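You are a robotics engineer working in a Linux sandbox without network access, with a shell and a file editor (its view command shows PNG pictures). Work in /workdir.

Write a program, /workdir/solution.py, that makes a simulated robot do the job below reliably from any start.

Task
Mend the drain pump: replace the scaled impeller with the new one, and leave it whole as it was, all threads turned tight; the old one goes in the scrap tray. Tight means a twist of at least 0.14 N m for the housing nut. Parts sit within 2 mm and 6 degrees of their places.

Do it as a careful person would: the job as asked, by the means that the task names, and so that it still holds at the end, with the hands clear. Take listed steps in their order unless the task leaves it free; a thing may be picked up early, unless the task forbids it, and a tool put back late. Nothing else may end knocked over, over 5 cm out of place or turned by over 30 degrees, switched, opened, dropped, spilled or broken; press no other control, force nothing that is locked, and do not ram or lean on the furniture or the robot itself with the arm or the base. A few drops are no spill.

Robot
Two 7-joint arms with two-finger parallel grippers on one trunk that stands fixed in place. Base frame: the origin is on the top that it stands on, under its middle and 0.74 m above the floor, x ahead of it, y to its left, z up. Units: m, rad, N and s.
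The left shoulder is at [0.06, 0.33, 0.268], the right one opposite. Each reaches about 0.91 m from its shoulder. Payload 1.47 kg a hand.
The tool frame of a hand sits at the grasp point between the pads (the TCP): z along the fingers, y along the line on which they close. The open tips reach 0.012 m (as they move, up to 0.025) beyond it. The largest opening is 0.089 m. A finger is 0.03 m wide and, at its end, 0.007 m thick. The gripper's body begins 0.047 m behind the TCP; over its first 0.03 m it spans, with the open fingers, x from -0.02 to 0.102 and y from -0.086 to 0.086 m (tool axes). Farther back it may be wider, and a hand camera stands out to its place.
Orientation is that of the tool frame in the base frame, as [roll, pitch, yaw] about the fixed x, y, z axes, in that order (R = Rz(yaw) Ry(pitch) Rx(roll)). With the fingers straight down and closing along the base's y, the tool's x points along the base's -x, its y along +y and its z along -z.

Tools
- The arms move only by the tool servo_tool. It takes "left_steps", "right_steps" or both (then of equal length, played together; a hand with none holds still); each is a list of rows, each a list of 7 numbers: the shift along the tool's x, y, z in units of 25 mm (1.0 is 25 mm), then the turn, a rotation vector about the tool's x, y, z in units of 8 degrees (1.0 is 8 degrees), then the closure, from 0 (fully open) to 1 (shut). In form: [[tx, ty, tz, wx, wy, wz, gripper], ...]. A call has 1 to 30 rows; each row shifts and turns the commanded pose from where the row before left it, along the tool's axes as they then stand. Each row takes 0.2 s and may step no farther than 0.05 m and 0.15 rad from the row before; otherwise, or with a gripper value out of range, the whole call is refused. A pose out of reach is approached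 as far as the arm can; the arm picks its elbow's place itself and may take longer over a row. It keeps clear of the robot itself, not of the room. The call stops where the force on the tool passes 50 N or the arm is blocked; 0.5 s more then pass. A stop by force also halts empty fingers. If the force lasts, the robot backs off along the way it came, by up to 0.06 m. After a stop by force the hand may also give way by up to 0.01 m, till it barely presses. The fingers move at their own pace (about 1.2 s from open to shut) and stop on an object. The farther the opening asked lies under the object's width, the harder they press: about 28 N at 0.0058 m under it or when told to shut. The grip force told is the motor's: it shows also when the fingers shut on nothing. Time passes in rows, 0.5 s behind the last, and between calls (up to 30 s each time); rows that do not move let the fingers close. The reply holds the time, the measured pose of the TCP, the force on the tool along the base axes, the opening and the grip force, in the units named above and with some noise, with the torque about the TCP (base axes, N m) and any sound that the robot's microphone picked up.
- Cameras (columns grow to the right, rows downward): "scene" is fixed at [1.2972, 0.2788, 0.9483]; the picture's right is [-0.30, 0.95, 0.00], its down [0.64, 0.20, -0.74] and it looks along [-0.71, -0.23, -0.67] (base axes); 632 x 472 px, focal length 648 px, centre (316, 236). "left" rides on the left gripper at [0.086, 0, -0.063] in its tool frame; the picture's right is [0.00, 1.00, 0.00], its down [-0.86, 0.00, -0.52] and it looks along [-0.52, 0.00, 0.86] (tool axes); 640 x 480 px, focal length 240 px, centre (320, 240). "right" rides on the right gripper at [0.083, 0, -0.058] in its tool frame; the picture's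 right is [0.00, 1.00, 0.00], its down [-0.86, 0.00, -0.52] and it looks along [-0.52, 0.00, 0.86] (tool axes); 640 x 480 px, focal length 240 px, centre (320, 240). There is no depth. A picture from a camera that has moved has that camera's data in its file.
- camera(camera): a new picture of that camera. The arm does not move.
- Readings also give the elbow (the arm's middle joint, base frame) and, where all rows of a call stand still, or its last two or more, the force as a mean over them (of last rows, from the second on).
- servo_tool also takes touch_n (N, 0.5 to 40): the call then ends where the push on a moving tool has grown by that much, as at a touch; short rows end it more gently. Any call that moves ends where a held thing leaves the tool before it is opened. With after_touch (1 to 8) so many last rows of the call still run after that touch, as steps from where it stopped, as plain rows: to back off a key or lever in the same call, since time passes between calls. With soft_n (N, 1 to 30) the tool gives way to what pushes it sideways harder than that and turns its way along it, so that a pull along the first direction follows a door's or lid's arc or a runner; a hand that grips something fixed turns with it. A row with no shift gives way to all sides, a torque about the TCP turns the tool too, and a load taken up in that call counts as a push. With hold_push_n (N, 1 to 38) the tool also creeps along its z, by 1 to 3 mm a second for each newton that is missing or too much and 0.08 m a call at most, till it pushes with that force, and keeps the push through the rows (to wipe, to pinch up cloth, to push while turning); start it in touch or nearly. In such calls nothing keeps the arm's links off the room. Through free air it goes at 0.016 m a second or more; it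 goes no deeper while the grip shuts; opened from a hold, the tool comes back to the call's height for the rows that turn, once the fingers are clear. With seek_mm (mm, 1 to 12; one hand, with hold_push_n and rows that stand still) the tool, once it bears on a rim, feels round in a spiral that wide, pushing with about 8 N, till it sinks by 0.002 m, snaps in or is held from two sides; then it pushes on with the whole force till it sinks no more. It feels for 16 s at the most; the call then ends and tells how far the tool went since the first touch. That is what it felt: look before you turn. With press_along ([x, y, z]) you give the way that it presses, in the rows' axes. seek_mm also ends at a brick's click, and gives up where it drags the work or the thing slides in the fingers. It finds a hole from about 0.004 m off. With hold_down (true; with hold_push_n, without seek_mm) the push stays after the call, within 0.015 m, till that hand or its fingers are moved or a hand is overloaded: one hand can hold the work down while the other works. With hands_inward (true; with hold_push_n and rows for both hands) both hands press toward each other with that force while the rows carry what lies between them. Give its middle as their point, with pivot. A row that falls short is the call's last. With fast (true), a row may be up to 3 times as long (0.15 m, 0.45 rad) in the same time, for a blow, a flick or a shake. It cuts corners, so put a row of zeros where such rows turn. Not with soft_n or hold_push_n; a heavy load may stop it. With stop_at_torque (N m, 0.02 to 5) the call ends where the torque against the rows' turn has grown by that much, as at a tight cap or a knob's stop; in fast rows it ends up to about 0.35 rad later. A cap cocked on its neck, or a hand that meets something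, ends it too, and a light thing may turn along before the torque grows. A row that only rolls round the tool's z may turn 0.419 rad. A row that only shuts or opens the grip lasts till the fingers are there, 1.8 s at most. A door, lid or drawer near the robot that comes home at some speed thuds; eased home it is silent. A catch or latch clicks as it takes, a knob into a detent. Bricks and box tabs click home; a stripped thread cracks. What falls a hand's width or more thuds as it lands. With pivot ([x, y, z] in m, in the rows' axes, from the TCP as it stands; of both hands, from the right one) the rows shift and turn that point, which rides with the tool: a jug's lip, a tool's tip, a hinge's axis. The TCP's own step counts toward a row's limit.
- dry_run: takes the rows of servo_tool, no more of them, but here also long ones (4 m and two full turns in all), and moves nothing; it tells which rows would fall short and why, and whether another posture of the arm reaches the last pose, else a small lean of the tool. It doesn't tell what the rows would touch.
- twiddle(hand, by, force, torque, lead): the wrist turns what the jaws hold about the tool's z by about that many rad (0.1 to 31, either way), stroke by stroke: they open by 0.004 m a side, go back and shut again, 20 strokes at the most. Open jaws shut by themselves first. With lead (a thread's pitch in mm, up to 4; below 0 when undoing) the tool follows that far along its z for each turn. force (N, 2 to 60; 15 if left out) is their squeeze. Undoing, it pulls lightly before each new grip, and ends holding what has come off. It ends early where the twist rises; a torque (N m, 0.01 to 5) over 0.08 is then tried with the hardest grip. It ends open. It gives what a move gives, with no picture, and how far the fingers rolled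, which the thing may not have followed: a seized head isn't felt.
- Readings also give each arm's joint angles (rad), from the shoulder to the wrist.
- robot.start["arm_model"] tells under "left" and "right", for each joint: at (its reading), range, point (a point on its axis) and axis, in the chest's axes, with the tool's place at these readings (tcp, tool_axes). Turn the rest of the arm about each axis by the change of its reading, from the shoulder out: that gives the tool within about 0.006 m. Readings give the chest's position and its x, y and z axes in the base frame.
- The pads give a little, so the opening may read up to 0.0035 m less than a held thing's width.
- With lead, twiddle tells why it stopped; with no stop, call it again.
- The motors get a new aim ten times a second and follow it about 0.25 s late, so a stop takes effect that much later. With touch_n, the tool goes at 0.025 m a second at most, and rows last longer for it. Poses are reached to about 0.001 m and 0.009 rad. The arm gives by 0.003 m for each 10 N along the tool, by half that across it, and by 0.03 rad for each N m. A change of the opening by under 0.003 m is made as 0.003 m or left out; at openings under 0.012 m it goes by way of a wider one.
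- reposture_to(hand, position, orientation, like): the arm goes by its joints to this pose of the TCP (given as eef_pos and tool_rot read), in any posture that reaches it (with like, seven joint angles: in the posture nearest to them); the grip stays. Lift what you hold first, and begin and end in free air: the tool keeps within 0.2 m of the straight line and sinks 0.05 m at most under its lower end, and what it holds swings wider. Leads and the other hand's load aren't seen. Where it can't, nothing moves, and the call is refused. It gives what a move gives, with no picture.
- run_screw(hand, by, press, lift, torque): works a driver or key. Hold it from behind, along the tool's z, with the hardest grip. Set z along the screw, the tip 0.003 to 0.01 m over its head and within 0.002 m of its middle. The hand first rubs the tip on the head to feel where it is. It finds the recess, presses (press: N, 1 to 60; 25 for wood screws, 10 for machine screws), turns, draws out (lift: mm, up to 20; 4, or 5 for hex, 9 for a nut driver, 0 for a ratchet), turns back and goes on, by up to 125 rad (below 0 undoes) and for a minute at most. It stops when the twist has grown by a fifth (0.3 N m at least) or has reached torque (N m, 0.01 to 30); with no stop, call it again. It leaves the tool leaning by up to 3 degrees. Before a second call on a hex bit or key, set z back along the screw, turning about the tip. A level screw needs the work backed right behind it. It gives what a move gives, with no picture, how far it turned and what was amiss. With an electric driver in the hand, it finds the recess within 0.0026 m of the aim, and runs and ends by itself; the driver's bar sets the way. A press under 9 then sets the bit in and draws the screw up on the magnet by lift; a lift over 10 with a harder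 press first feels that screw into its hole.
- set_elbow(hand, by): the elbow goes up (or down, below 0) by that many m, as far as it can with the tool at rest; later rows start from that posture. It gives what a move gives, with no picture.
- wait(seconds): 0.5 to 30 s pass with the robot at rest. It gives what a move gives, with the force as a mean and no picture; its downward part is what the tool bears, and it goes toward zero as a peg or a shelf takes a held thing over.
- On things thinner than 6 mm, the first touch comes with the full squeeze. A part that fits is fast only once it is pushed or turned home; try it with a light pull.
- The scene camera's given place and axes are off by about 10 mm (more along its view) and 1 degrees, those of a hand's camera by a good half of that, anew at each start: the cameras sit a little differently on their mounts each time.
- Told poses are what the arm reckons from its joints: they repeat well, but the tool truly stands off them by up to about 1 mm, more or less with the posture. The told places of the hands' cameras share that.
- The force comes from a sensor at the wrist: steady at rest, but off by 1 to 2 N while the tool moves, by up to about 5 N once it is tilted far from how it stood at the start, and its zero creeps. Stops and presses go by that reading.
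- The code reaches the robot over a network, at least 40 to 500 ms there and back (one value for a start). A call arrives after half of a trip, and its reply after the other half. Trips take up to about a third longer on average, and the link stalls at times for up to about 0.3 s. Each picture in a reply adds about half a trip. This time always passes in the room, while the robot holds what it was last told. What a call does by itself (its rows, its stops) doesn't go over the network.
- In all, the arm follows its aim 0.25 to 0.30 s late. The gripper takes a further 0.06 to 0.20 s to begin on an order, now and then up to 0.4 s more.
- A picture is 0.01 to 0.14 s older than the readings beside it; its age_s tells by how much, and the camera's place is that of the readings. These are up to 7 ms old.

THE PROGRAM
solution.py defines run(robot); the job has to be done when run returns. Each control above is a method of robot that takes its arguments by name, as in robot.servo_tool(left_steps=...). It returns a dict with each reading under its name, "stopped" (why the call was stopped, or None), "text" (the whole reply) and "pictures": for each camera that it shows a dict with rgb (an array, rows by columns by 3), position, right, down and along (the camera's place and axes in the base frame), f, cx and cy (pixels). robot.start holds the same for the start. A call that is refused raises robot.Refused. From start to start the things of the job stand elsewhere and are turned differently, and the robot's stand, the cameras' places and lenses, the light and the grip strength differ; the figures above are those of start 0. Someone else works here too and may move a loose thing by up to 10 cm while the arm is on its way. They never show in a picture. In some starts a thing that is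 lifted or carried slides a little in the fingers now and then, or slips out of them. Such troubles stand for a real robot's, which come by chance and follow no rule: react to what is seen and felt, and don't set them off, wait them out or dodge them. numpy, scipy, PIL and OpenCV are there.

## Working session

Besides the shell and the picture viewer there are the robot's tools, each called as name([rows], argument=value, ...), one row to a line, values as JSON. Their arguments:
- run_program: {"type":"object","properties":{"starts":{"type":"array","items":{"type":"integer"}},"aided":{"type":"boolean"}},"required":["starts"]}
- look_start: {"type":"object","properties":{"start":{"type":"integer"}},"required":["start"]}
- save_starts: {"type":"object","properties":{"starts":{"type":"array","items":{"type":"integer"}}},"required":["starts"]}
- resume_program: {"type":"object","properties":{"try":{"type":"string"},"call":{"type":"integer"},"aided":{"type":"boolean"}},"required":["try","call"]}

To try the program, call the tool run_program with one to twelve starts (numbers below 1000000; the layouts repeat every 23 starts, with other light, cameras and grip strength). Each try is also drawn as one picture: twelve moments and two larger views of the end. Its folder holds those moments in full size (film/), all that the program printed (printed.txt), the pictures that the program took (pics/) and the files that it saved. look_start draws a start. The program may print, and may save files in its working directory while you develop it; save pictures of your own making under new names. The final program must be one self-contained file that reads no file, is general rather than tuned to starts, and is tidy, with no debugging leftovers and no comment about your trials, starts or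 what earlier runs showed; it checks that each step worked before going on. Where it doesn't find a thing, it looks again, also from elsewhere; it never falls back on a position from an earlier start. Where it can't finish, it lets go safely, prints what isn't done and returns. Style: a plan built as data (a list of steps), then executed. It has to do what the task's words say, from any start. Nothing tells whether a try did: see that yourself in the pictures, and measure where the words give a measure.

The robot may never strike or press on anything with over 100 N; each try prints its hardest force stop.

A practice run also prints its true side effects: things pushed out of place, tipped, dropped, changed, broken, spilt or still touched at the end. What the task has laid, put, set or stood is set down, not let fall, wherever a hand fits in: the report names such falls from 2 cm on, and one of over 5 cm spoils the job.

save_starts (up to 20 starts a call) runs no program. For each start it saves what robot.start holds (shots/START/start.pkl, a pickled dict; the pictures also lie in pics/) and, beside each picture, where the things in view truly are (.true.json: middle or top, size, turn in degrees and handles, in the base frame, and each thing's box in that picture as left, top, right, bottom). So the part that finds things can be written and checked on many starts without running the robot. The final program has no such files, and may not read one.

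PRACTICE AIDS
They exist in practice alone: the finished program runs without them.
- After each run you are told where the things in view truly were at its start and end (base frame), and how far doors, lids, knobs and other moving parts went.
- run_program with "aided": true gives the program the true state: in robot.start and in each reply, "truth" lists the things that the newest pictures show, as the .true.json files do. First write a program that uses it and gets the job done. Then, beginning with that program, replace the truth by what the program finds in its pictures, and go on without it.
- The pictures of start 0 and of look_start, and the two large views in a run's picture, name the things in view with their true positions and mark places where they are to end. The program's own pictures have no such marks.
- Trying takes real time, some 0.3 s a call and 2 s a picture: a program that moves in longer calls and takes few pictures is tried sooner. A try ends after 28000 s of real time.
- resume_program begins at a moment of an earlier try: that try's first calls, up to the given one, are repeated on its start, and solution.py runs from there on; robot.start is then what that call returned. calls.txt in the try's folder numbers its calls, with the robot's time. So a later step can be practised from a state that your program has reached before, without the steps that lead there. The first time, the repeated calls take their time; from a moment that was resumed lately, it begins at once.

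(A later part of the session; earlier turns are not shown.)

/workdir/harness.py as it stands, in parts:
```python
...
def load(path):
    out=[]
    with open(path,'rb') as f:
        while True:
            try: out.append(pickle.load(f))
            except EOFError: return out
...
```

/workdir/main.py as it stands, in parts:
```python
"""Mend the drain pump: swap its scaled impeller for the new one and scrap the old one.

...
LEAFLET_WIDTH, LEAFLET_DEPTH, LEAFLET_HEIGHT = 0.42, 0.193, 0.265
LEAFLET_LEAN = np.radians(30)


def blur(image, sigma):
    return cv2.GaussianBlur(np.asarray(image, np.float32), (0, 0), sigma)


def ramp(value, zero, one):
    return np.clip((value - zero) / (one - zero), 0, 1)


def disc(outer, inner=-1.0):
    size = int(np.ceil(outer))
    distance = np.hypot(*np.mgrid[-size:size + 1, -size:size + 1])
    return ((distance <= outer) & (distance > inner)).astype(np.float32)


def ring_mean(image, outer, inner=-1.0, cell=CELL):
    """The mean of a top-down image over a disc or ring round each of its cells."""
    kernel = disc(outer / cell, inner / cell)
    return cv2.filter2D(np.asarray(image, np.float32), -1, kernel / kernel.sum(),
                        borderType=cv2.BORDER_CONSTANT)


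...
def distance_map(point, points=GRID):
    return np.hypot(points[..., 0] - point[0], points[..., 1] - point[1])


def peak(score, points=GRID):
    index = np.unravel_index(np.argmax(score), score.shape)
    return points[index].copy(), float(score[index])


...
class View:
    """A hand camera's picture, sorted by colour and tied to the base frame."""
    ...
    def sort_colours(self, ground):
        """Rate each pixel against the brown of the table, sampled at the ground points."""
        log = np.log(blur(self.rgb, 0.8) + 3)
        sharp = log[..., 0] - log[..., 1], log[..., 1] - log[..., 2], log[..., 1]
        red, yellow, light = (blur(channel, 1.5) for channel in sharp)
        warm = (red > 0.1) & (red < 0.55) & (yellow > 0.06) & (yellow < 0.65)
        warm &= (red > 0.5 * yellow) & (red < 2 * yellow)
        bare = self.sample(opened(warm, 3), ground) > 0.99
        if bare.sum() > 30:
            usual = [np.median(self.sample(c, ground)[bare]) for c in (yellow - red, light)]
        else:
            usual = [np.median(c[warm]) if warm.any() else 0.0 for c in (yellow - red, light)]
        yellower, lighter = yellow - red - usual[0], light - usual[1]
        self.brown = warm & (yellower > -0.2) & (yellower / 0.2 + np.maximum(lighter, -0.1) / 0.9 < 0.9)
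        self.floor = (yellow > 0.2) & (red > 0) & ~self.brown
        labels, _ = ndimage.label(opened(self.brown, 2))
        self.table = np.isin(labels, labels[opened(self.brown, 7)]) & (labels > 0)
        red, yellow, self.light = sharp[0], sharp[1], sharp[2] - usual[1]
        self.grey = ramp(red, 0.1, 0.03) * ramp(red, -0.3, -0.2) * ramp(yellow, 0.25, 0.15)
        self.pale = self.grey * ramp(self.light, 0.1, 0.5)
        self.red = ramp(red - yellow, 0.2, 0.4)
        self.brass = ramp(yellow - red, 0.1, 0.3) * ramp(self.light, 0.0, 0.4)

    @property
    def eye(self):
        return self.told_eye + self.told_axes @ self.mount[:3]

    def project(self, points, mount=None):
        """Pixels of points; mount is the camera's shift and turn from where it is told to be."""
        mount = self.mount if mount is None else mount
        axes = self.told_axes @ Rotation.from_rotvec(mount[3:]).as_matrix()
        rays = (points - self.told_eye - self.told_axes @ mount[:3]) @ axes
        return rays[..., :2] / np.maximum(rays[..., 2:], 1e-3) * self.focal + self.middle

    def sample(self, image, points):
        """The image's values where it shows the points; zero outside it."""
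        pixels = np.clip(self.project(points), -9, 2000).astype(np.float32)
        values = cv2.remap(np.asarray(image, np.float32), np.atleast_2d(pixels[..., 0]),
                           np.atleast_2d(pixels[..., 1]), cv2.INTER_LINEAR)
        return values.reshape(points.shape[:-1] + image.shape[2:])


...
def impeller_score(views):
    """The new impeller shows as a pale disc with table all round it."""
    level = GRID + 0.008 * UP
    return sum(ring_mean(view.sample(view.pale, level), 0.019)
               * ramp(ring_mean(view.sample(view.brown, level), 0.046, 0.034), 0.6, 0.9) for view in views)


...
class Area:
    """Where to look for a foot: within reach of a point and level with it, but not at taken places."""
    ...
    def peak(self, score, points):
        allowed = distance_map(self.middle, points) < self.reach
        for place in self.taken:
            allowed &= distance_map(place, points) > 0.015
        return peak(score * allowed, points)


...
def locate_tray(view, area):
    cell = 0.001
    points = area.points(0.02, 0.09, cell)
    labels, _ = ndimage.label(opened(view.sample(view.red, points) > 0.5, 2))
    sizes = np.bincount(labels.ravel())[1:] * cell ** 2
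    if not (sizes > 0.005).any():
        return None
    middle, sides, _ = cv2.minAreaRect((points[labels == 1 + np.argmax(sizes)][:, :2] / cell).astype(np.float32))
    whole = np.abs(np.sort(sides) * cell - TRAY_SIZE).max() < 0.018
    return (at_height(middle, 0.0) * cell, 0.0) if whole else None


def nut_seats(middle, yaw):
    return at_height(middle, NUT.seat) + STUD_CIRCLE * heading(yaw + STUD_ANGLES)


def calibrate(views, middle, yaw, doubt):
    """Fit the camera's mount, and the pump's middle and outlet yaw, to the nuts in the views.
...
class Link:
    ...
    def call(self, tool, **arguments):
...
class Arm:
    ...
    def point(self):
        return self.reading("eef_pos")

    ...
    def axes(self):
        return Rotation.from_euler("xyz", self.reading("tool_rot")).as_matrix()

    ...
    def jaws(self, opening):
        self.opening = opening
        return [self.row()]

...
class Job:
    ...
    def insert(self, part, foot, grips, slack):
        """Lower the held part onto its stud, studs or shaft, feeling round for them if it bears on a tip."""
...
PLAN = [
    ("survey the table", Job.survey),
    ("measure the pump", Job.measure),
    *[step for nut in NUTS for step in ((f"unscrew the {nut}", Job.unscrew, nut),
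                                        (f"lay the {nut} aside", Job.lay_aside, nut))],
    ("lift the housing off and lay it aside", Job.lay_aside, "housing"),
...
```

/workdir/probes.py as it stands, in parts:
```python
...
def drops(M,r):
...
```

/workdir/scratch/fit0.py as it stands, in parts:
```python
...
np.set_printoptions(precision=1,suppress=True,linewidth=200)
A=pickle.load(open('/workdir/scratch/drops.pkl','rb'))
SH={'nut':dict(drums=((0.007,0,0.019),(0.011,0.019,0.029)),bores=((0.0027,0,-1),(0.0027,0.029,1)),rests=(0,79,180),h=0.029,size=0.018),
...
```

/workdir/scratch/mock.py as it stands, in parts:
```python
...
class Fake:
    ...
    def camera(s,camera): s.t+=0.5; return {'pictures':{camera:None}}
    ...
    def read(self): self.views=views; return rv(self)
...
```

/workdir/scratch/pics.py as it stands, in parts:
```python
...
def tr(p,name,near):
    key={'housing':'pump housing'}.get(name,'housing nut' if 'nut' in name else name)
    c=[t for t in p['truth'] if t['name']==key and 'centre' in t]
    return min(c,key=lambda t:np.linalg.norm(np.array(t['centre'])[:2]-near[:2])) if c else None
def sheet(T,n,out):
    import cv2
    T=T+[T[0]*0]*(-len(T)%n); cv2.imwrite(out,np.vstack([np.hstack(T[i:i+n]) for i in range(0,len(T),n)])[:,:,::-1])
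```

View /workdir/scratch/c.png

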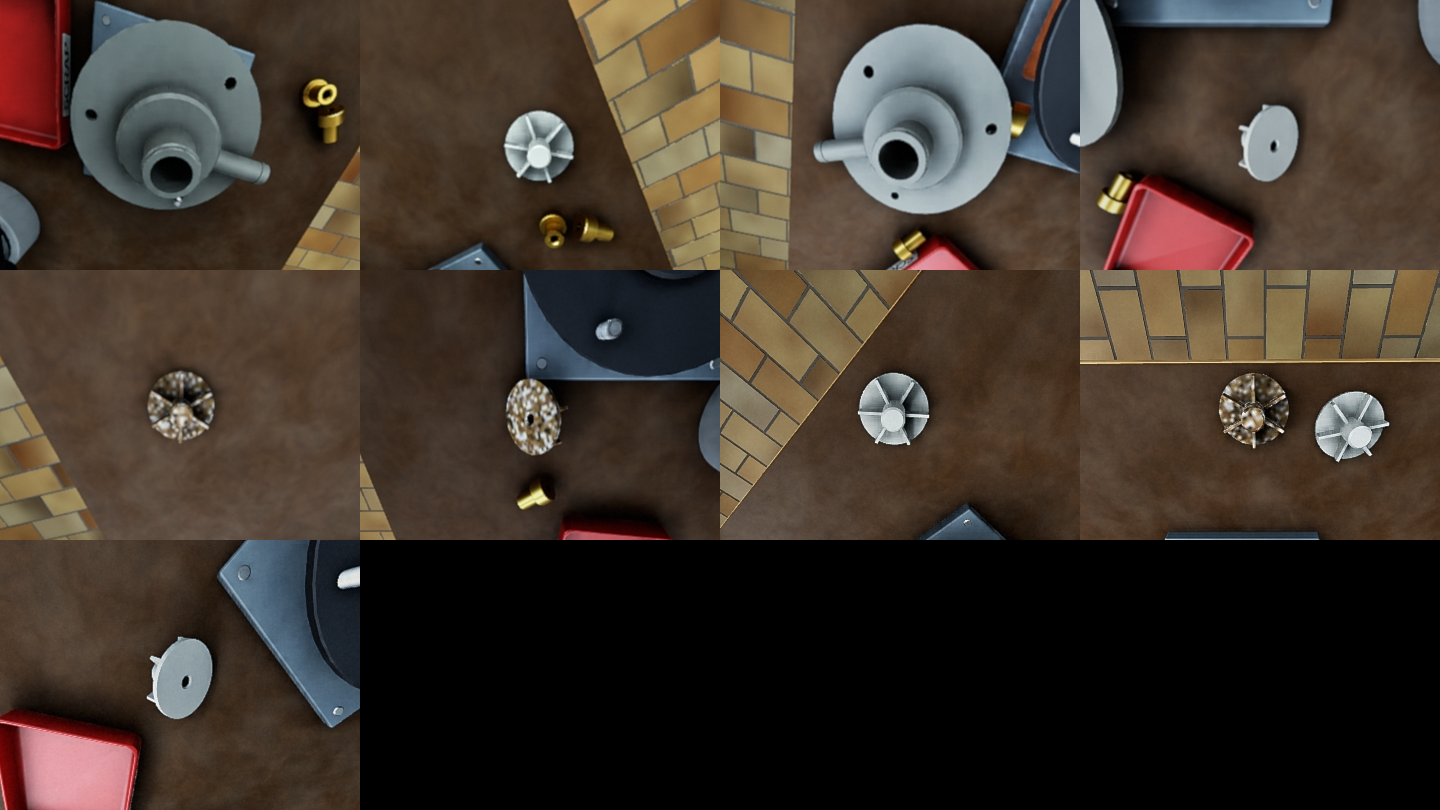

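```bash
cd /workdir; cp -r src src_v1; cp main.py main_v1.py; cat > src/a_parts.py <<'E'
"""Mend the drain pump: swap its scaled impeller for the new one and scrap the old one.

Both hand cameras survey the table. The arm that stands better to the pump does the work;
the other one passes an impeller across where the first cannot reach. A part that slips or is
moved is searched for, stood up again and taken anew. Lengths are in metres and angles in
radians, in the robot's base frame. The steps are listed in PLAN, at the end.
"""
from dataclasses import dataclass, field
from itertools import product

import cv2
import numpy as np
from scipy import ndimage
from scipy.optimize import least_squares
from scipy.spatial.transform import Rotation

UP = np.array([0.0, 0.0, 1.0])
YAWS = tuple(np.radians(np.arange(0, 360, 15)))


class Trouble(Exception):
    """A step did not work out; it may be tried again."""


class Refusal(Trouble):
    """The robot would not take a call."""


# ---------------------------------------------------------------------------- geometry

def wrap(angle, period=2 * np.pi):
    return (angle + period / 2) % period - period / 2


def ramp(value, zero, one):
    return np.clip((value - zero) / (one - zero), 0, 1)


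def unit(vector):
    return vector / np.linalg.norm(vector, axis=-1, keepdims=True)


def heading(yaw):
    return np.stack([np.cos(yaw), np.sin(yaw), np.zeros_like(yaw)], -1)


def leaning(yaw, lean):
    """The direction that leans from the vertical towards yaw."""
    return np.sin(lean) * heading(yaw) + np.cos(lean) * UP


def azimuth(vector):
    return np.arctan2(vector[..., 1], vector[..., 0])


def at_height(point, z):
    return np.array([point[0], point[1], z])


def apart(a, b):
    return float(np.hypot(a[0] - b[0], a[1] - b[1]))


def pointing_down(yaw, tilt=0.0):
    """Tool axes with the fingers down and the camera towards yaw; tilt raises the camera."""
    return Rotation.from_euler("ZYX", [yaw, -tilt, np.pi]).as_matrix()


def yaw_of(axes):
    return azimuth(axes[..., 0])


def tilt_of(axes):
    return float(np.arcsin(axes[2, 0]))


def corner_gap(out, over):
    """Distance from a corner, given the distances from its two faces; below zero inside."""
    return np.hypot(np.maximum(out, 0), np.maximum(over, 0)) + np.minimum(np.maximum(out, over), 0)


def lowest(foot, axis, drums):
    """The height of the lowest point of a stack of drums."""
    return min(foot[2] + end * axis[2] - radius * np.hypot(*axis[:2]) for radius, *ends in drums for end in ends)


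# ---------------------------------------------------------------------------- the pump and its parts

@dataclass(frozen=True)
class Kind:
    """The shape of a part that stands on its foot and is gripped by its neck, the topmost drum."""
    drums: tuple      # radius, bottom and top of the cylinders that it is made of
    bores: tuple      # radius and height of the holes in its ends
    rests: tuple      # leans, in degrees, at which it comes to lie
    radius: float     # of the room that it takes up when it stands
    pinch: float      # height of the fingertips above the foot
    opening: float    # opening of the jaws on their way down
    seat: float       # height of the foot in the assembled pump
    guide: float      # height of the tips of the studs or the shaft that lead it there

    @property
    def neck(self):
        return 2 * self.drums[-1][0]

    @property
    def height(self):
        return self.drums[-1][2]


NUT = Kind(drums=((0.007, 0.0, 0.019), (0.011, 0.019, 0.029)),
           bores=((0.0027, 0.0), (0.0027, 0.029)), rests=(0, 79, 180),
           radius=0.011, pinch=0.0205, opening=0.033, seat=0.065, guide=0.080)
HOUSING = Kind(drums=((0.063, 0.0, 0.005), (0.034, 0.005, 0.023), (0.016, 0.023, 0.050)),
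               bores=((0.0115, 0.050),), rests=(0, 25),
               radius=0.076, pinch=0.031, opening=0.052, seat=0.060, guide=0.080)
IMPELLER = Kind(drums=((0.024, 0.0, 0.004), (0.017, 0.004, 0.013), (0.0075, 0.013, 0.026)),
                bores=((0.003, 0.0),), rests=(0, 136),
                radius=0.024, pinch=0.015, opening=0.030, seat=0.060, guide=0.076)

STUD_CIRCLE = 0.051
STUD_ANGLES = np.radians([180.0, 62.0, -62.0])    # from the outlet
PITCH = 0.001
THREAD_LENGTH = 0.006                             # from where a nut takes to its seat
THREAD_TURN = 2 * np.pi * THREAD_LENGTH / PITCH
TIGHT = 0.14
VANE_HEIGHT = 0.013
PUMP_RADIUS = 0.078
TRAY_SIZE = (0.12, 0.10, 0.025)
TRAY_FLOOR = 0.004


@dataclass(eq=False)
class Thing:
    """Something on the table, as a stack of drums on an axis through its foot."""
    name: str
    foot: np.ndarray
    drums: tuple = ()
    yaw: float = 0.0
    axis: np.ndarray = field(default_factory=UP.copy)
    colour: callable = None      # rates a view's pixels for showing it

    @property
    def radius(self):
        return max(drum[0] for drum in self.drums)

    @property
    def lean(self):
        return float(np.arccos(np.clip(self.axis[2], -1, 1)))

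    def gap(self, points):
        along = (points - self.foot) @ self.axis
        out = np.linalg.norm(points - self.foot - along[..., None] * self.axis, axis=-1)
        return np.min([corner_gap(out - radius, np.maximum(along - top, bottom - along))
                       for radius, bottom, top in self.drums], 0)


@dataclass(eq=False)
class Box(Thing):
    """A box that stands on the table; a hollow one is only its four walls."""
    size: tuple = ()
    hollow: bool = False

    @property
    def radius(self):
        return float(np.hypot(*self.size[:2])) / 2

    def gap(self, points):
        out = corner_gap(*(np.abs((points - self.foot) @ heading(self.yaw + turn)) - side / 2
                           for turn, side in zip((0.0, np.pi / 2), self.size)))
        return corner_gap(np.abs(out + 0.002) - 0.002 if self.hollow else out, points[..., 2] - self.size[2])


@dataclass(eq=False)
class Part(Thing):
    """A thing that the job moves."""
    kind: Kind = None
    locator: callable = None
    home: np.ndarray = None      # its foot in the assembled pump
    home_yaw: float = 0.0
    grip_yaws: tuple = YAWS      # yaws of the tool, from its own, at which it may be gripped
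    place: str = "pump"          # "pump", "table", "hand", "tray", "lost", or "fallen" once it is found
    turned: float = 0.0          # how far a nut stands up its thread, from the seat

    @property
    def radius(self):
        return self.kind.radius

    @property
    def middle(self):
        return self.foot + self.kind.height / 2 * self.axis

    def gap(self, points):
        if self.kind is not HOUSING or self.place == "fallen":
            return super().gap(points)
        outlet = Thing("outlet", self.foot + 0.058 * heading(self.yaw), ((0.02, 0.0, 0.021),))
        return np.minimum(super().gap(points), outlet.gap(points))


def nut_seats(middle, yaw):
    return at_height(middle, NUT.seat) + STUD_CIRCLE * heading(yaw + STUD_ANGLES)


def pump_body(middle, yaw):
    """What stays of the pump when its parts are off; yaw is the outlet's."""
    return [Box("base plate", middle - 0.004 * heading(yaw), yaw=yaw, size=(0.13, 0.14, 0.012)),
            Box("motor", middle + 0.012 * heading(yaw), yaw=yaw, size=(0.072, 0.056, 0.052)),
            Thing("backing plate and shaft", middle, ((0.063, 0.052, IMPELLER.seat), (0.004, 0.0, IMPELLER.guide))),
            *(Thing("stud", at_height(seat, 0.0), ((0.003, HOUSING.seat, NUT.guide),)) for seat in nut_seats(middle, yaw))]


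@dataclass
class Posture:
    """A pose of the tool with the joint angles that give it."""
    point: np.ndarray
    axes: np.ndarray
    joints: np.ndarray

    def backed(self, distance):
        return self.point - distance * self.axes[:, 2]


@dataclass
class Hold:
    """How a part sits in the jaws."""
    part: Part
    foot: np.ndarray             # in the tool frame
    axis: np.ndarray             # in the tool frame
    yaw: float                   # its yaw less the tool's
    width: float
    exact: bool                  # false for a part that was taken up as it had fallen


def righting_tilt(axis):
    """The tilt of the tool that brings an axis, given in the tool frame, nearest to upright."""
    tilts = np.radians(np.arange(-33, 68.1, 0.5))
    return float(tilts[np.argmax(axis[0] * np.sin(tilts) - axis[2] * np.cos(tilts))])


E
python3 - <<'E'
s=open('/workdir/src/b_vision.py').read()
s=s.replace('''def ramp(value, zero, one):
    return np.clip((value - zero) / (one - zero), 0, 1)


''','')
s=s.replace('''LEAFLET_LEAN = np.radians(30)
''','''LEAFLET_LEAN = np.radians(30)
FINGER_ROW = 270              # the fingers show below this row of a hand's picture
''')
s=s.replace('''        self.brass = ramp(yellow - red, 0.1, 0.3) * ramp(self.light, 0.0, 0.4)
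''','''        self.brass = ramp(yellow - red, 0.1, 0.3) * ramp(self.light, 0.0, 0.4)
        self.yellow = ramp(yellow - red - usual[0], 0.1, 0.3) * ramp(yellow, 0.05, 0.2)

    def golden(self):
        return self.yellow * ramp(self.light, -1.6, -1.0)

    def plain(self):
        return self.grey * ramp(self.light, -0.5, 0.1)

    def mottled(self):
        corners = np.sqrt(np.maximum(cv2.cornerMinEigenVal(self.light.astype(np.float32), 5, 3), 0))
        return ramp(ndimage.grey_erosion(ndimage.grey_dilation(corners, footprint=disc(2)), footprint=disc(5)), 0.012, 0.03)
''')
s=s.replace('''    def project(self, points, mount=None):''','''    @property
    def yaw(self):
        return azimuth(self.told_axes[:, 0]) + np.pi / 2

    def project(self, points, mount=None):''')
s=s.replace('''def nut_seats(middle, yaw):
    return at_height(middle, NUT.seat) + STUD_CIRCLE * heading(yaw + STUD_ANGLES)


''','')
s=s.replace('''    middle, sides, _ = cv2.minAreaRect((points[labels == 1 + np.argmax(sizes)][:, :2] / cell).astype(np.float32))
    whole = np.abs(np.sort(sides) * cell - TRAY_SIZE).max() < 0.018
    return (at_height(middle, 0.0) * cell, 0.0) if whole else None
''','''    middle, sides, angle = cv2.minAreaRect((points[labels == 1 + np.argmax(sizes)][:, :2] / cell).astype(np.float32))
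    whole = np.abs(np.sort(sides)[::-1] * cell - TRAY_SIZE[:2]).max() < 0.018
    return (at_height(middle, 0.0) * cell, np.radians(angle + 90 * (sides[1] > sides[0]))) if whole else None
''')
s=s.rstrip('\n')+'''


# ---------------------------------------------------------------------------- parts that have gone astray

def ray_gap(eyes, rays, foot, axis, drums):
    """By about how much rays pass a stack of drums; below zero where they hit it."""
    relative = eyes - foot
    start, rate = relative @ axis, rays @ axis + 1e-9
    ahead, square = (relative * rays).sum(-1), (relative ** 2).sum(-1)

    def off_axis(level):
        run = (level - start) / rate
        return np.sqrt(np.maximum(square + 2 * run * ahead + run ** 2 - level ** 2, 0))

    nearest, gaps = start + rate * (start * rate - ahead) / (1.0001 - rate ** 2), []
    for radius, bottom, top in drums:
        beyond = np.maximum(nearest - top, bottom - nearest)
        side = np.maximum(off_axis(nearest) - radius, beyond)
        gaps.append(np.where(beyond < 0, side, np.minimum(side, off_axis(np.clip(nearest, bottom, top)) - radius)))
    return np.min(gaps, 0)


def unhidden(view, points, part, others):
    """Which points a view shows clear of the fingers, of things in front and of things like the part."""
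    pixels, rays = view.project(points), unit(points - view.eye)
    clear = ((pixels > 0) & (pixels < (2 * view.middle[0], FINGER_ROW))).all(-1)
    for thing in others:
        drums = [drum for drum in thing.drums
                 if thing.colour is part.colour or thing.foot[2] + drum[2] > points[..., 2].mean()]
        if drums:
            clear &= ray_gap(view.eye, rays, thing.foot, thing.axis, drums) > 0.003
    return clear


def spot_part(views, part, others, area, bearing):
    """The likeliest place for a part's middle, and a score; bearing tells where a part can lie at all."""
    size, colours, best = max(0.7 * part.radius, 0.009), [part.colour(view) for view in views], (None, 0.0)
    for level in np.arange(0.012, 0.1, 0.016):
        points, score = area.points(level, 3 * size, size / 4), 0.0
        for view, colour in zip(views, colours):
            shown = view.sample(colour, points) * unhidden(view, points, part, others)
            score += ring_mean(shown, size, cell=size / 4) - ring_mean(shown, 2.8 * size, 2 * size, size / 4)
        best = max(best, area.peak(score * bearing(points) / len(views), points), key=lambda found: found[1])
    return best


class Sighting:
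    """Where some views show a part's colour round a point, as a bundle of rays."""

    def __init__(self, views, part, near, others):
        self.kind, self.near = part.kind, near
        self.cell = (np.hypot(part.drums[0][0], part.kind.height / 2) + 0.017) / 24
        across, down = np.mgrid[-24:25, -24:25][..., None] * self.cell
        bundles = []
        for view in views:
            sideways = unit(np.cross(near - view.eye, view.told_axes[:, 1]))
            points = near + across * sideways + down * unit(np.cross(near - view.eye, sideways))
            pixels_a_cell = self.cell * view.focal / np.linalg.norm(near - view.eye)
            shown = view.sample(blur(part.colour(view), max(0.3, pixels_a_cell / 2)), points)
            clear = unhidden(view, points, part, others)
            bundles.append((np.tile(view.eye, (clear.sum(), 1)), unit(points - view.eye)[clear], shown[clear]))
        self.eyes, self.rays, self.shown = (np.concatenate(column) for column in zip(*bundles))

    def outline(self, foot, axis, soft, every=1):
        """How much of the part's colour the rays would show with the part in a pose."""
        eyes, rays = self.eyes[::every], self.rays[::every]
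        outline, rate = ramp(ray_gap(eyes, rays, foot, axis, self.kind.drums), soft, -soft), rays @ axis + 1e-9
        for radius, level in self.kind.bores:
            mouth = foot + level * axis - eyes
            off = np.linalg.norm(rays * (mouth @ axis / rate)[:, None] - mouth, axis=1)
            outline *= 1 - ramp(off - radius, soft, -soft) * ramp(-rate if level else rate, 0.1, 0.4)
        return outline

    def match(self, foot, axis):
        """How well a pose of the part fits what is shown, from 0 to 1."""
        outline = self.outline(foot, axis, self.cell)
        shown = self.shown * (ray_gap(self.eyes, self.rays, foot, axis, self.kind.drums) < 0.008)
        return float(np.minimum(outline, shown).sum() / (np.maximum(outline, shown).sum() + 5))

    def pose(self):
        """The foot and the axis that fit best."""
        kind = self.kind

        def misfit(guess, soft, every):
            foot, axis = guess[:3] - kind.height / 2 * unit(guess[3:]), unit(guess[3:])
            return np.r_[self.outline(foot, axis, soft, every) - self.shown[::every],
                         3000 * min(0.0, lowest(foot, axis, kind.drums)), np.linalg.norm(guess[3:]) - 1]

        guesses = [np.r_[self.near, leaning(yaw, np.radians(rest))]
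                   for rest in kind.rests for yaw in (YAWS[::4] if rest % 180 else YAWS[:1])]
        for soft, every in ((2.5 * self.cell, 2), (self.cell, 1)):
            fits = [least_squares(misfit, guess, args=(soft, every), x_scale=[0.01] * 3 + [0.5] * 3, max_nfev=15)
                    for guess in guesses]
            guesses = [fit.x for fit in sorted(fits, key=lambda fit: fit.cost)[:3]]
        axis = unit(guesses[0][3:])
        return guesses[0][:3] - kind.height / 2 * axis, axis


'''
open('/workdir/src/b_vision.py','w').write(s)
E
cat src/a_parts.py src/b_vision.py > scratch/ab.py
cat > scratch/fit1.py <<'E'
import sys; sys.path.insert(0,'/workdir/scratch')
import pickle,time,itertools,cv2
from ab import *
from pics import tr,sheet
np.set_printoptions(precision=1,suppress=True,linewidth=200)
A=pickle.load(open('/workdir/scratch/drops.pkl','rb'))
def mk(name):
    k,c=(NUT,View.golden) if 'nut' in name else (HOUSING,View.plain) if 'hous' in name else (IMPELLER,View.mottled if 'scaled' in name else View.plain)
    return Part(name,np.zeros(3),k.drums,colour=c,kind=k)
def others(ps,t,name):
    out=pump_body(*ps[0]['pump']); seen=[]
    for p in ps:
      for o in p['truth']:
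        if 'centre' in o and o['name'] in('housing nut','pump housing','new impeller','scaled impeller') and o['centre']!=t['centre'] and o['centre'] not in seen and np.linalg.norm(np.subtract(o['centre'],t['centre']))>0.003:
            seen.append(o['centre']); q=mk(o['name']); q.foot=np.array(o['centre'])-q.kind.height/2*UP
            if o['name']=='pump housing': q.foot-=0.006*heading(np.radians(o['yaw']-90))
            if o['tilt']>20: q.drums=((max(q.radius,0.016),0,q.kind.height),)
            out.append(q)
    return out
G=[(k,list(ps)) for k,ps in itertools.groupby(A,key=lambda p:(p['run'],p['tag']))]
rng=np.random.default_rng(0); T=[]
for i,((run,tag),ps) in enumerate(G):
    name=tag[5:]
    if not tag.startswith('NEAR') or len(ps)<3 or (len(sys.argv)>1 and sys.argv[1] not in name): continue
    vs=[View(p['pic'],p['mount']) for p in ps]; mid=np.mean([v.eye-0.04*heading(v.yaw) for v in vs],0)
    t=tr(ps[0],name,mid)
    if not t or t['centre'][2]<0: continue
    c=np.array(t['centre']); part=mk(name); O=others(ps,t,name); pump=ps[0]['pump'][0]
    bearing=lambda P:(P[...,2]<0.02)|(distance_map(pump,P)<0.07+part.radius)
    far=[]
    for p in G[i-1][1]:
        v=View(p['pic'],p['mount']); g,s=spot_part([v],part,others(ps+[p],t,name),Area(at_height(v.eye-0.04*heading(v.yaw),0),0.22),bearing)
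        far.append(f"{s:.2f}/{apart(g,c)*1e3:.0f}" if g is not None else '-')
    t0=time.time(); near,score=spot_part(vs,part,O,Area(at_height(c+rng.normal(0,0.01,3),0),0.05),bearing)
    S=Sighting(vs,part,near,O); foot,a=S.pose(); m=foot+part.kind.height/2*a
    print(run[9:],name[:10],'far',*far,'| spot %.2f'%score,(near-c)*1e3,'err',(m-c)*1e3,'tilt',round(np.degrees(np.arccos(a[2]))),t['tilt'],'match %.2f'%S.match(foot,a),'low %.1f'%(lowest(foot,a,part.drums)*1e3),'t%.0f'%(time.time()-t0))
E
python3 scratch/fit1.py
```

```text
0 first nut far 0.98/2 0.96/2 0.96/3 | spot 0.91 [-1.  -1.3 -3. ] err [-0.2  0.1  2. ] tilt 179 180 match 0.82 low 2.4 t1
6 first nut far 0.92/2 0.96/2 0.95/2 | spot 0.93 [-1.2 -0.9  2. ] err [ 0.5 -1.7  2.4] tilt 72 78 match 0.84 low 1.3 t1
6 second nut far 0.75/2 0.72/239 0.41/211 | spot 0.47 [  1.8   2.7 -15. ] err [-0.  -1.1 -0.7] tilt 180 180 match 0.84 low 11.8 t1
6 third nut far 0.97/2 0.97/3 0.95/5 | spot 0.89 [-1.4 -1.7 -3. ] err [-0.6 -0.6  2.2] tilt 178 180 match 0.83 low 2.4 t1
6 housing far 0.89/14 0.86/18 0.93/214 | spot 0.84 [-10.   11.1  -6. ] err [-5.9 -0.1  1.5] tilt 11 13 match 0.91 low 62.6 t1
6 new impell far 1.00/5 0.99/5 0.98/5 | spot 0.97 [ 5.3  3.  -1. ] err [ 0.  -1.7  2.9] tilt 4 0 match 0.91 low 1.3 t1
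12 first nut far 0.82/14 0.88/3 0.89/3 | spot 0.56 [10.9 -0.8 -9. ] err [ 0.4 -0.9  1.9] tilt 66 71 match 0.81 low 10.6 t1
12 second nut far 0.92/3 0.87/5 0.59/156 | spot 0.93 [2.4 2.3 2. ] err [ 0.4 -0.9  2. ] tilt 81 79 match 0.84 low 1.9 t1
12 third nut far 0.84/3 0.94/2 0.93/1 | spot 0.90 [-4.5  0.9  2. ] err [0.8 0.3 0.5] tilt 85 79 match 0.81 low -0.0 t1
12 housing far 0.80/22 0.55/70 0.87/24 | spot 0.88 [-9.2 -4.6  5. ] err [-5.4 -2.   3.8] tilt 15 15 match 0.94 low 2.1 t1
12 new impell far 1.00/8 1.00/9 0.99/9 | spot 0.99 [-5.9 -2.1 -2. ] err [-0.6 -0.6  1.2] tilt 139 136 match 0.91 low 0.4 t1
12 scaled imp far 0.99/6 0.97/4 0.99/3 | spot 1.00 [ 1.2 -2.1 -1. ] err [ 1.8 -2.1  6.5] tilt 12 0 match 0.90 low 2.0 t1
14 first nut far 0.97/4 0.93/2 0.92/2 | spot 0.90 [-2.  -1.3 -3. ] err [ 0.1 -0.5  3. ] tilt 180 180 match 0.86 low 3.4 t1
14 third nut far 0.82/4 0.82/3 0.83/2 | spot 0.90 [-0.8  0.9  2. ] err [-0.7 -1.   2.1] tilt 82 78 match 0.84 low 1.8 t1
14 housing far 0.89/17 0.83/14 0.92/13 | spot 0.86 [ 0.2  7.8 -9. ] err [-3.5  4.2  3.9] tilt 10 10 match 0.91 low 69.8 t1
16 first nut far 0.97/1 0.97/2 0.94/2 | spot 0.95 [1.4 1.1 2. ] err [ 0.  -0.8  2.9] tilt 78 78 match 0.85 low 3.1 t1
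16 second nut far 0.53/12 0.70/11 0.17/234 | spot 0.57 [-2.2  6.4  2. ] err [ 0.1 -1.1  2.6] tilt 83 78 match 0.83 low 2.2 t1
17 second nut far 0.97/3 0.98/2 0.96/4 | spot 0.94 [-0.8 -0.   2. ] err [1.2 0.9 4.6] tilt 93 78 match 0.83 low 2.9 t1
17 housing far 0.75/14 0.72/28 0.81/16 | spot 0.64 [  0.4  -9.3 -14. ] err [-4.3 -4.9  0.4] tilt 11 15 match 0.84 low 5.4 t1
17 scaled imp far 0.86/22 0.95/5 0.84/18 | spot 0.91 [ 2.8 -3.4 -2. ] err [-2.9 -3.4  6.7] tilt 156 136 match 0.74 low 5.8 t1
18 first nut far 0.94/3 0.72/315 0.90/2 | spot 0.94 [ 0.1 -0.4  2. ] err [ 0.1 -1.   2.4] tilt 77 78 match 0.85 low 2.3 t1
18 third nut far 0.88/10 0.75/317 0.88/7 | spot 0.90 [-2.7 -1.2  2. ] err [1.3 0.1 2.7] tilt 82 78 match 0.83 low 2.4 t1
18 housing far 0.86/17 0.76/9 0.88/14 | spot 0.78 [  2.5  -0.1 -20. ] err [-5.2  2.2  1.3] tilt 6 6 match 0.84 low 2.1 t1
18 new impell far 0.96/8 0.95/8 0.99/7 | spot 0.96 [ 3.2  4.7 -1. ] err [0.2 0.2 1.6] tilt 0 0 match 0.92 low 1.5 t1
18 scaled imp far 0.86/5 0.90/2 0.79/6 | spot 0.88 [ 5.8  2.2 -1. ] err [ 1.7 -1.4 14.7] tilt 3 0 match 0.77 low 13.6 t1
20 first nut far 0.91/6 0.96/3 0.95/3 | spot 0.95 [ 0.3 -2.1  2. ] err [-0.  -0.   1.4] tilt 83 78 match 0.87 low 1.0 t1
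20 second nut far 0.95/1 0.98/2 0.97/1 | spot 0.96 [ 0.5 -2.5  2. ] err [1.  1.6 0.6] tilt 86 78 match 0.79 low -0.1 t1
20 third nut far 0.85/14 0.84/4 0.38/281 | spot 0.91 [ 0.4 -3.8  2. ] err [ 0.8 -0.   2.2] tilt 90 78 match 0.85 low 1.2 t1
20 housing far 0.89/19 0.89/23 0.85/24 | spot 0.89 [-12.8  19.6 -39. ] err [-2.7  3.   4.4] tilt 32 32 match 0.94 low 1.2 t1
20 new impell far 0.98/9 0.96/8 1.00/8 | spot 0.98 [-8.1 -3.3 -2. ] err [ 0.3 -1.3  0.6] tilt 138 136 match 0.93 low -0.0 t1
```

```bash
cd /workdir; cat > scratch/v2.py <<'E'
import sys; sys.path.insert(0,'/workdir/scratch')
import pickle,cv2
from ab import *
from pics import tr,sheet
A=pickle.load(open('/workdir/scratch/drops.pkl','rb')); T=[]
for p in A:
    if p['tag'].startswith('NEAR scaled'):
        v=View(p['pic'],p['mount']); t=tr(p,'scaled impeller',v.eye); u,w=v.project(np.array(t['centre'])).astype(int); sl=np.s_[w-55:w+55,u-55:u+55]
        L=v.light.astype(np.float32); g=blur(v.rgb[...,1],0.6); g=(g/np.median(g[v.table])).astype(np.float32)
        e=np.sqrt(np.maximum(cv2.cornerMinEigenVal(L,5,3),0)); e2=np.sqrt(np.maximum(cv2.cornerMinEigenVal(g,3,3),0))
        ims=[v.rgb[sl]]+[np.repeat(x[sl][...,None]*255,3,-1) for x in (np.clip(e/0.08,0,1),v.mottled(),np.clip(e2/0.1,0,1))]
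        T.append(cv2.resize(np.hstack(ims).astype(np.uint8),None,fx=1.2,fy=1.2))
sheet(T,3,'/workdir/scratch/c.png')
E
python3 scratch/v2.py
```

```text
(no output)
```

View /workdir/scratch/c.png

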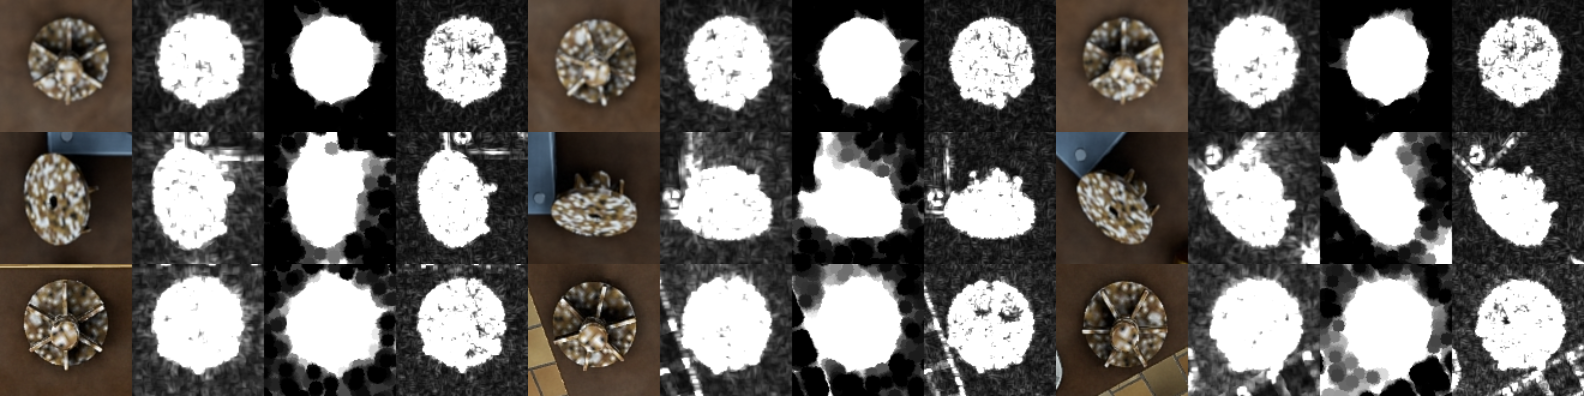

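```bash
cd /workdir; python3 - <<'E'
s=open('/workdir/src/b_vision.py').read()
a=s.index('    def mottled(self):'); b=s.index('    @property\n    def eye')
s=s[:a]+'''    def mottled(self):
        corners = cv2.cornerMinEigenVal(np.exp(self.light).astype(np.float32), 3, 3)
        specks = ramp(np.sqrt(np.abs(corners)), 0.04, 0.08) * (self.brown | (self.yellow + self.grey > 0) | ~self.blue)
        return ramp(blur(specks, 2.5), 0.55, 0.85)

'''+s[b:]
s=s.replace(" * (self.brown | (self.yellow + self.grey > 0) | ~self.blue)","")
open('/workdir/src/b_vision.py','w').write(s)
E
cat src/a_parts.py src/b_vision.py > scratch/ab.py; python3 scratch/fit1.py scaled; python3 scratch/v2.py
```

```text
12 scaled imp far 1.00/5 1.00/0 1.00/6 | spot 0.90 [ 5.5  2.9 -1. ] err [-0.1  0.5  0.5] tilt 1 0 match 0.85 low -0.1 t1
17 scaled imp far 0.94/8 0.99/7 0.96/8 | spot 0.99 [ 5.2  3.  -2. ] err [-0.4  0.2  0.5] tilt 136 136 match 0.89 low -0.0 t1
18 scaled imp far 0.98/5 0.91/4 1.00/6 | spot 0.92 [ 4.6  5.3 -1. ] err [-0.1  1.4  1.3] tilt 4 0 match 0.84 low -0.2 t1
```

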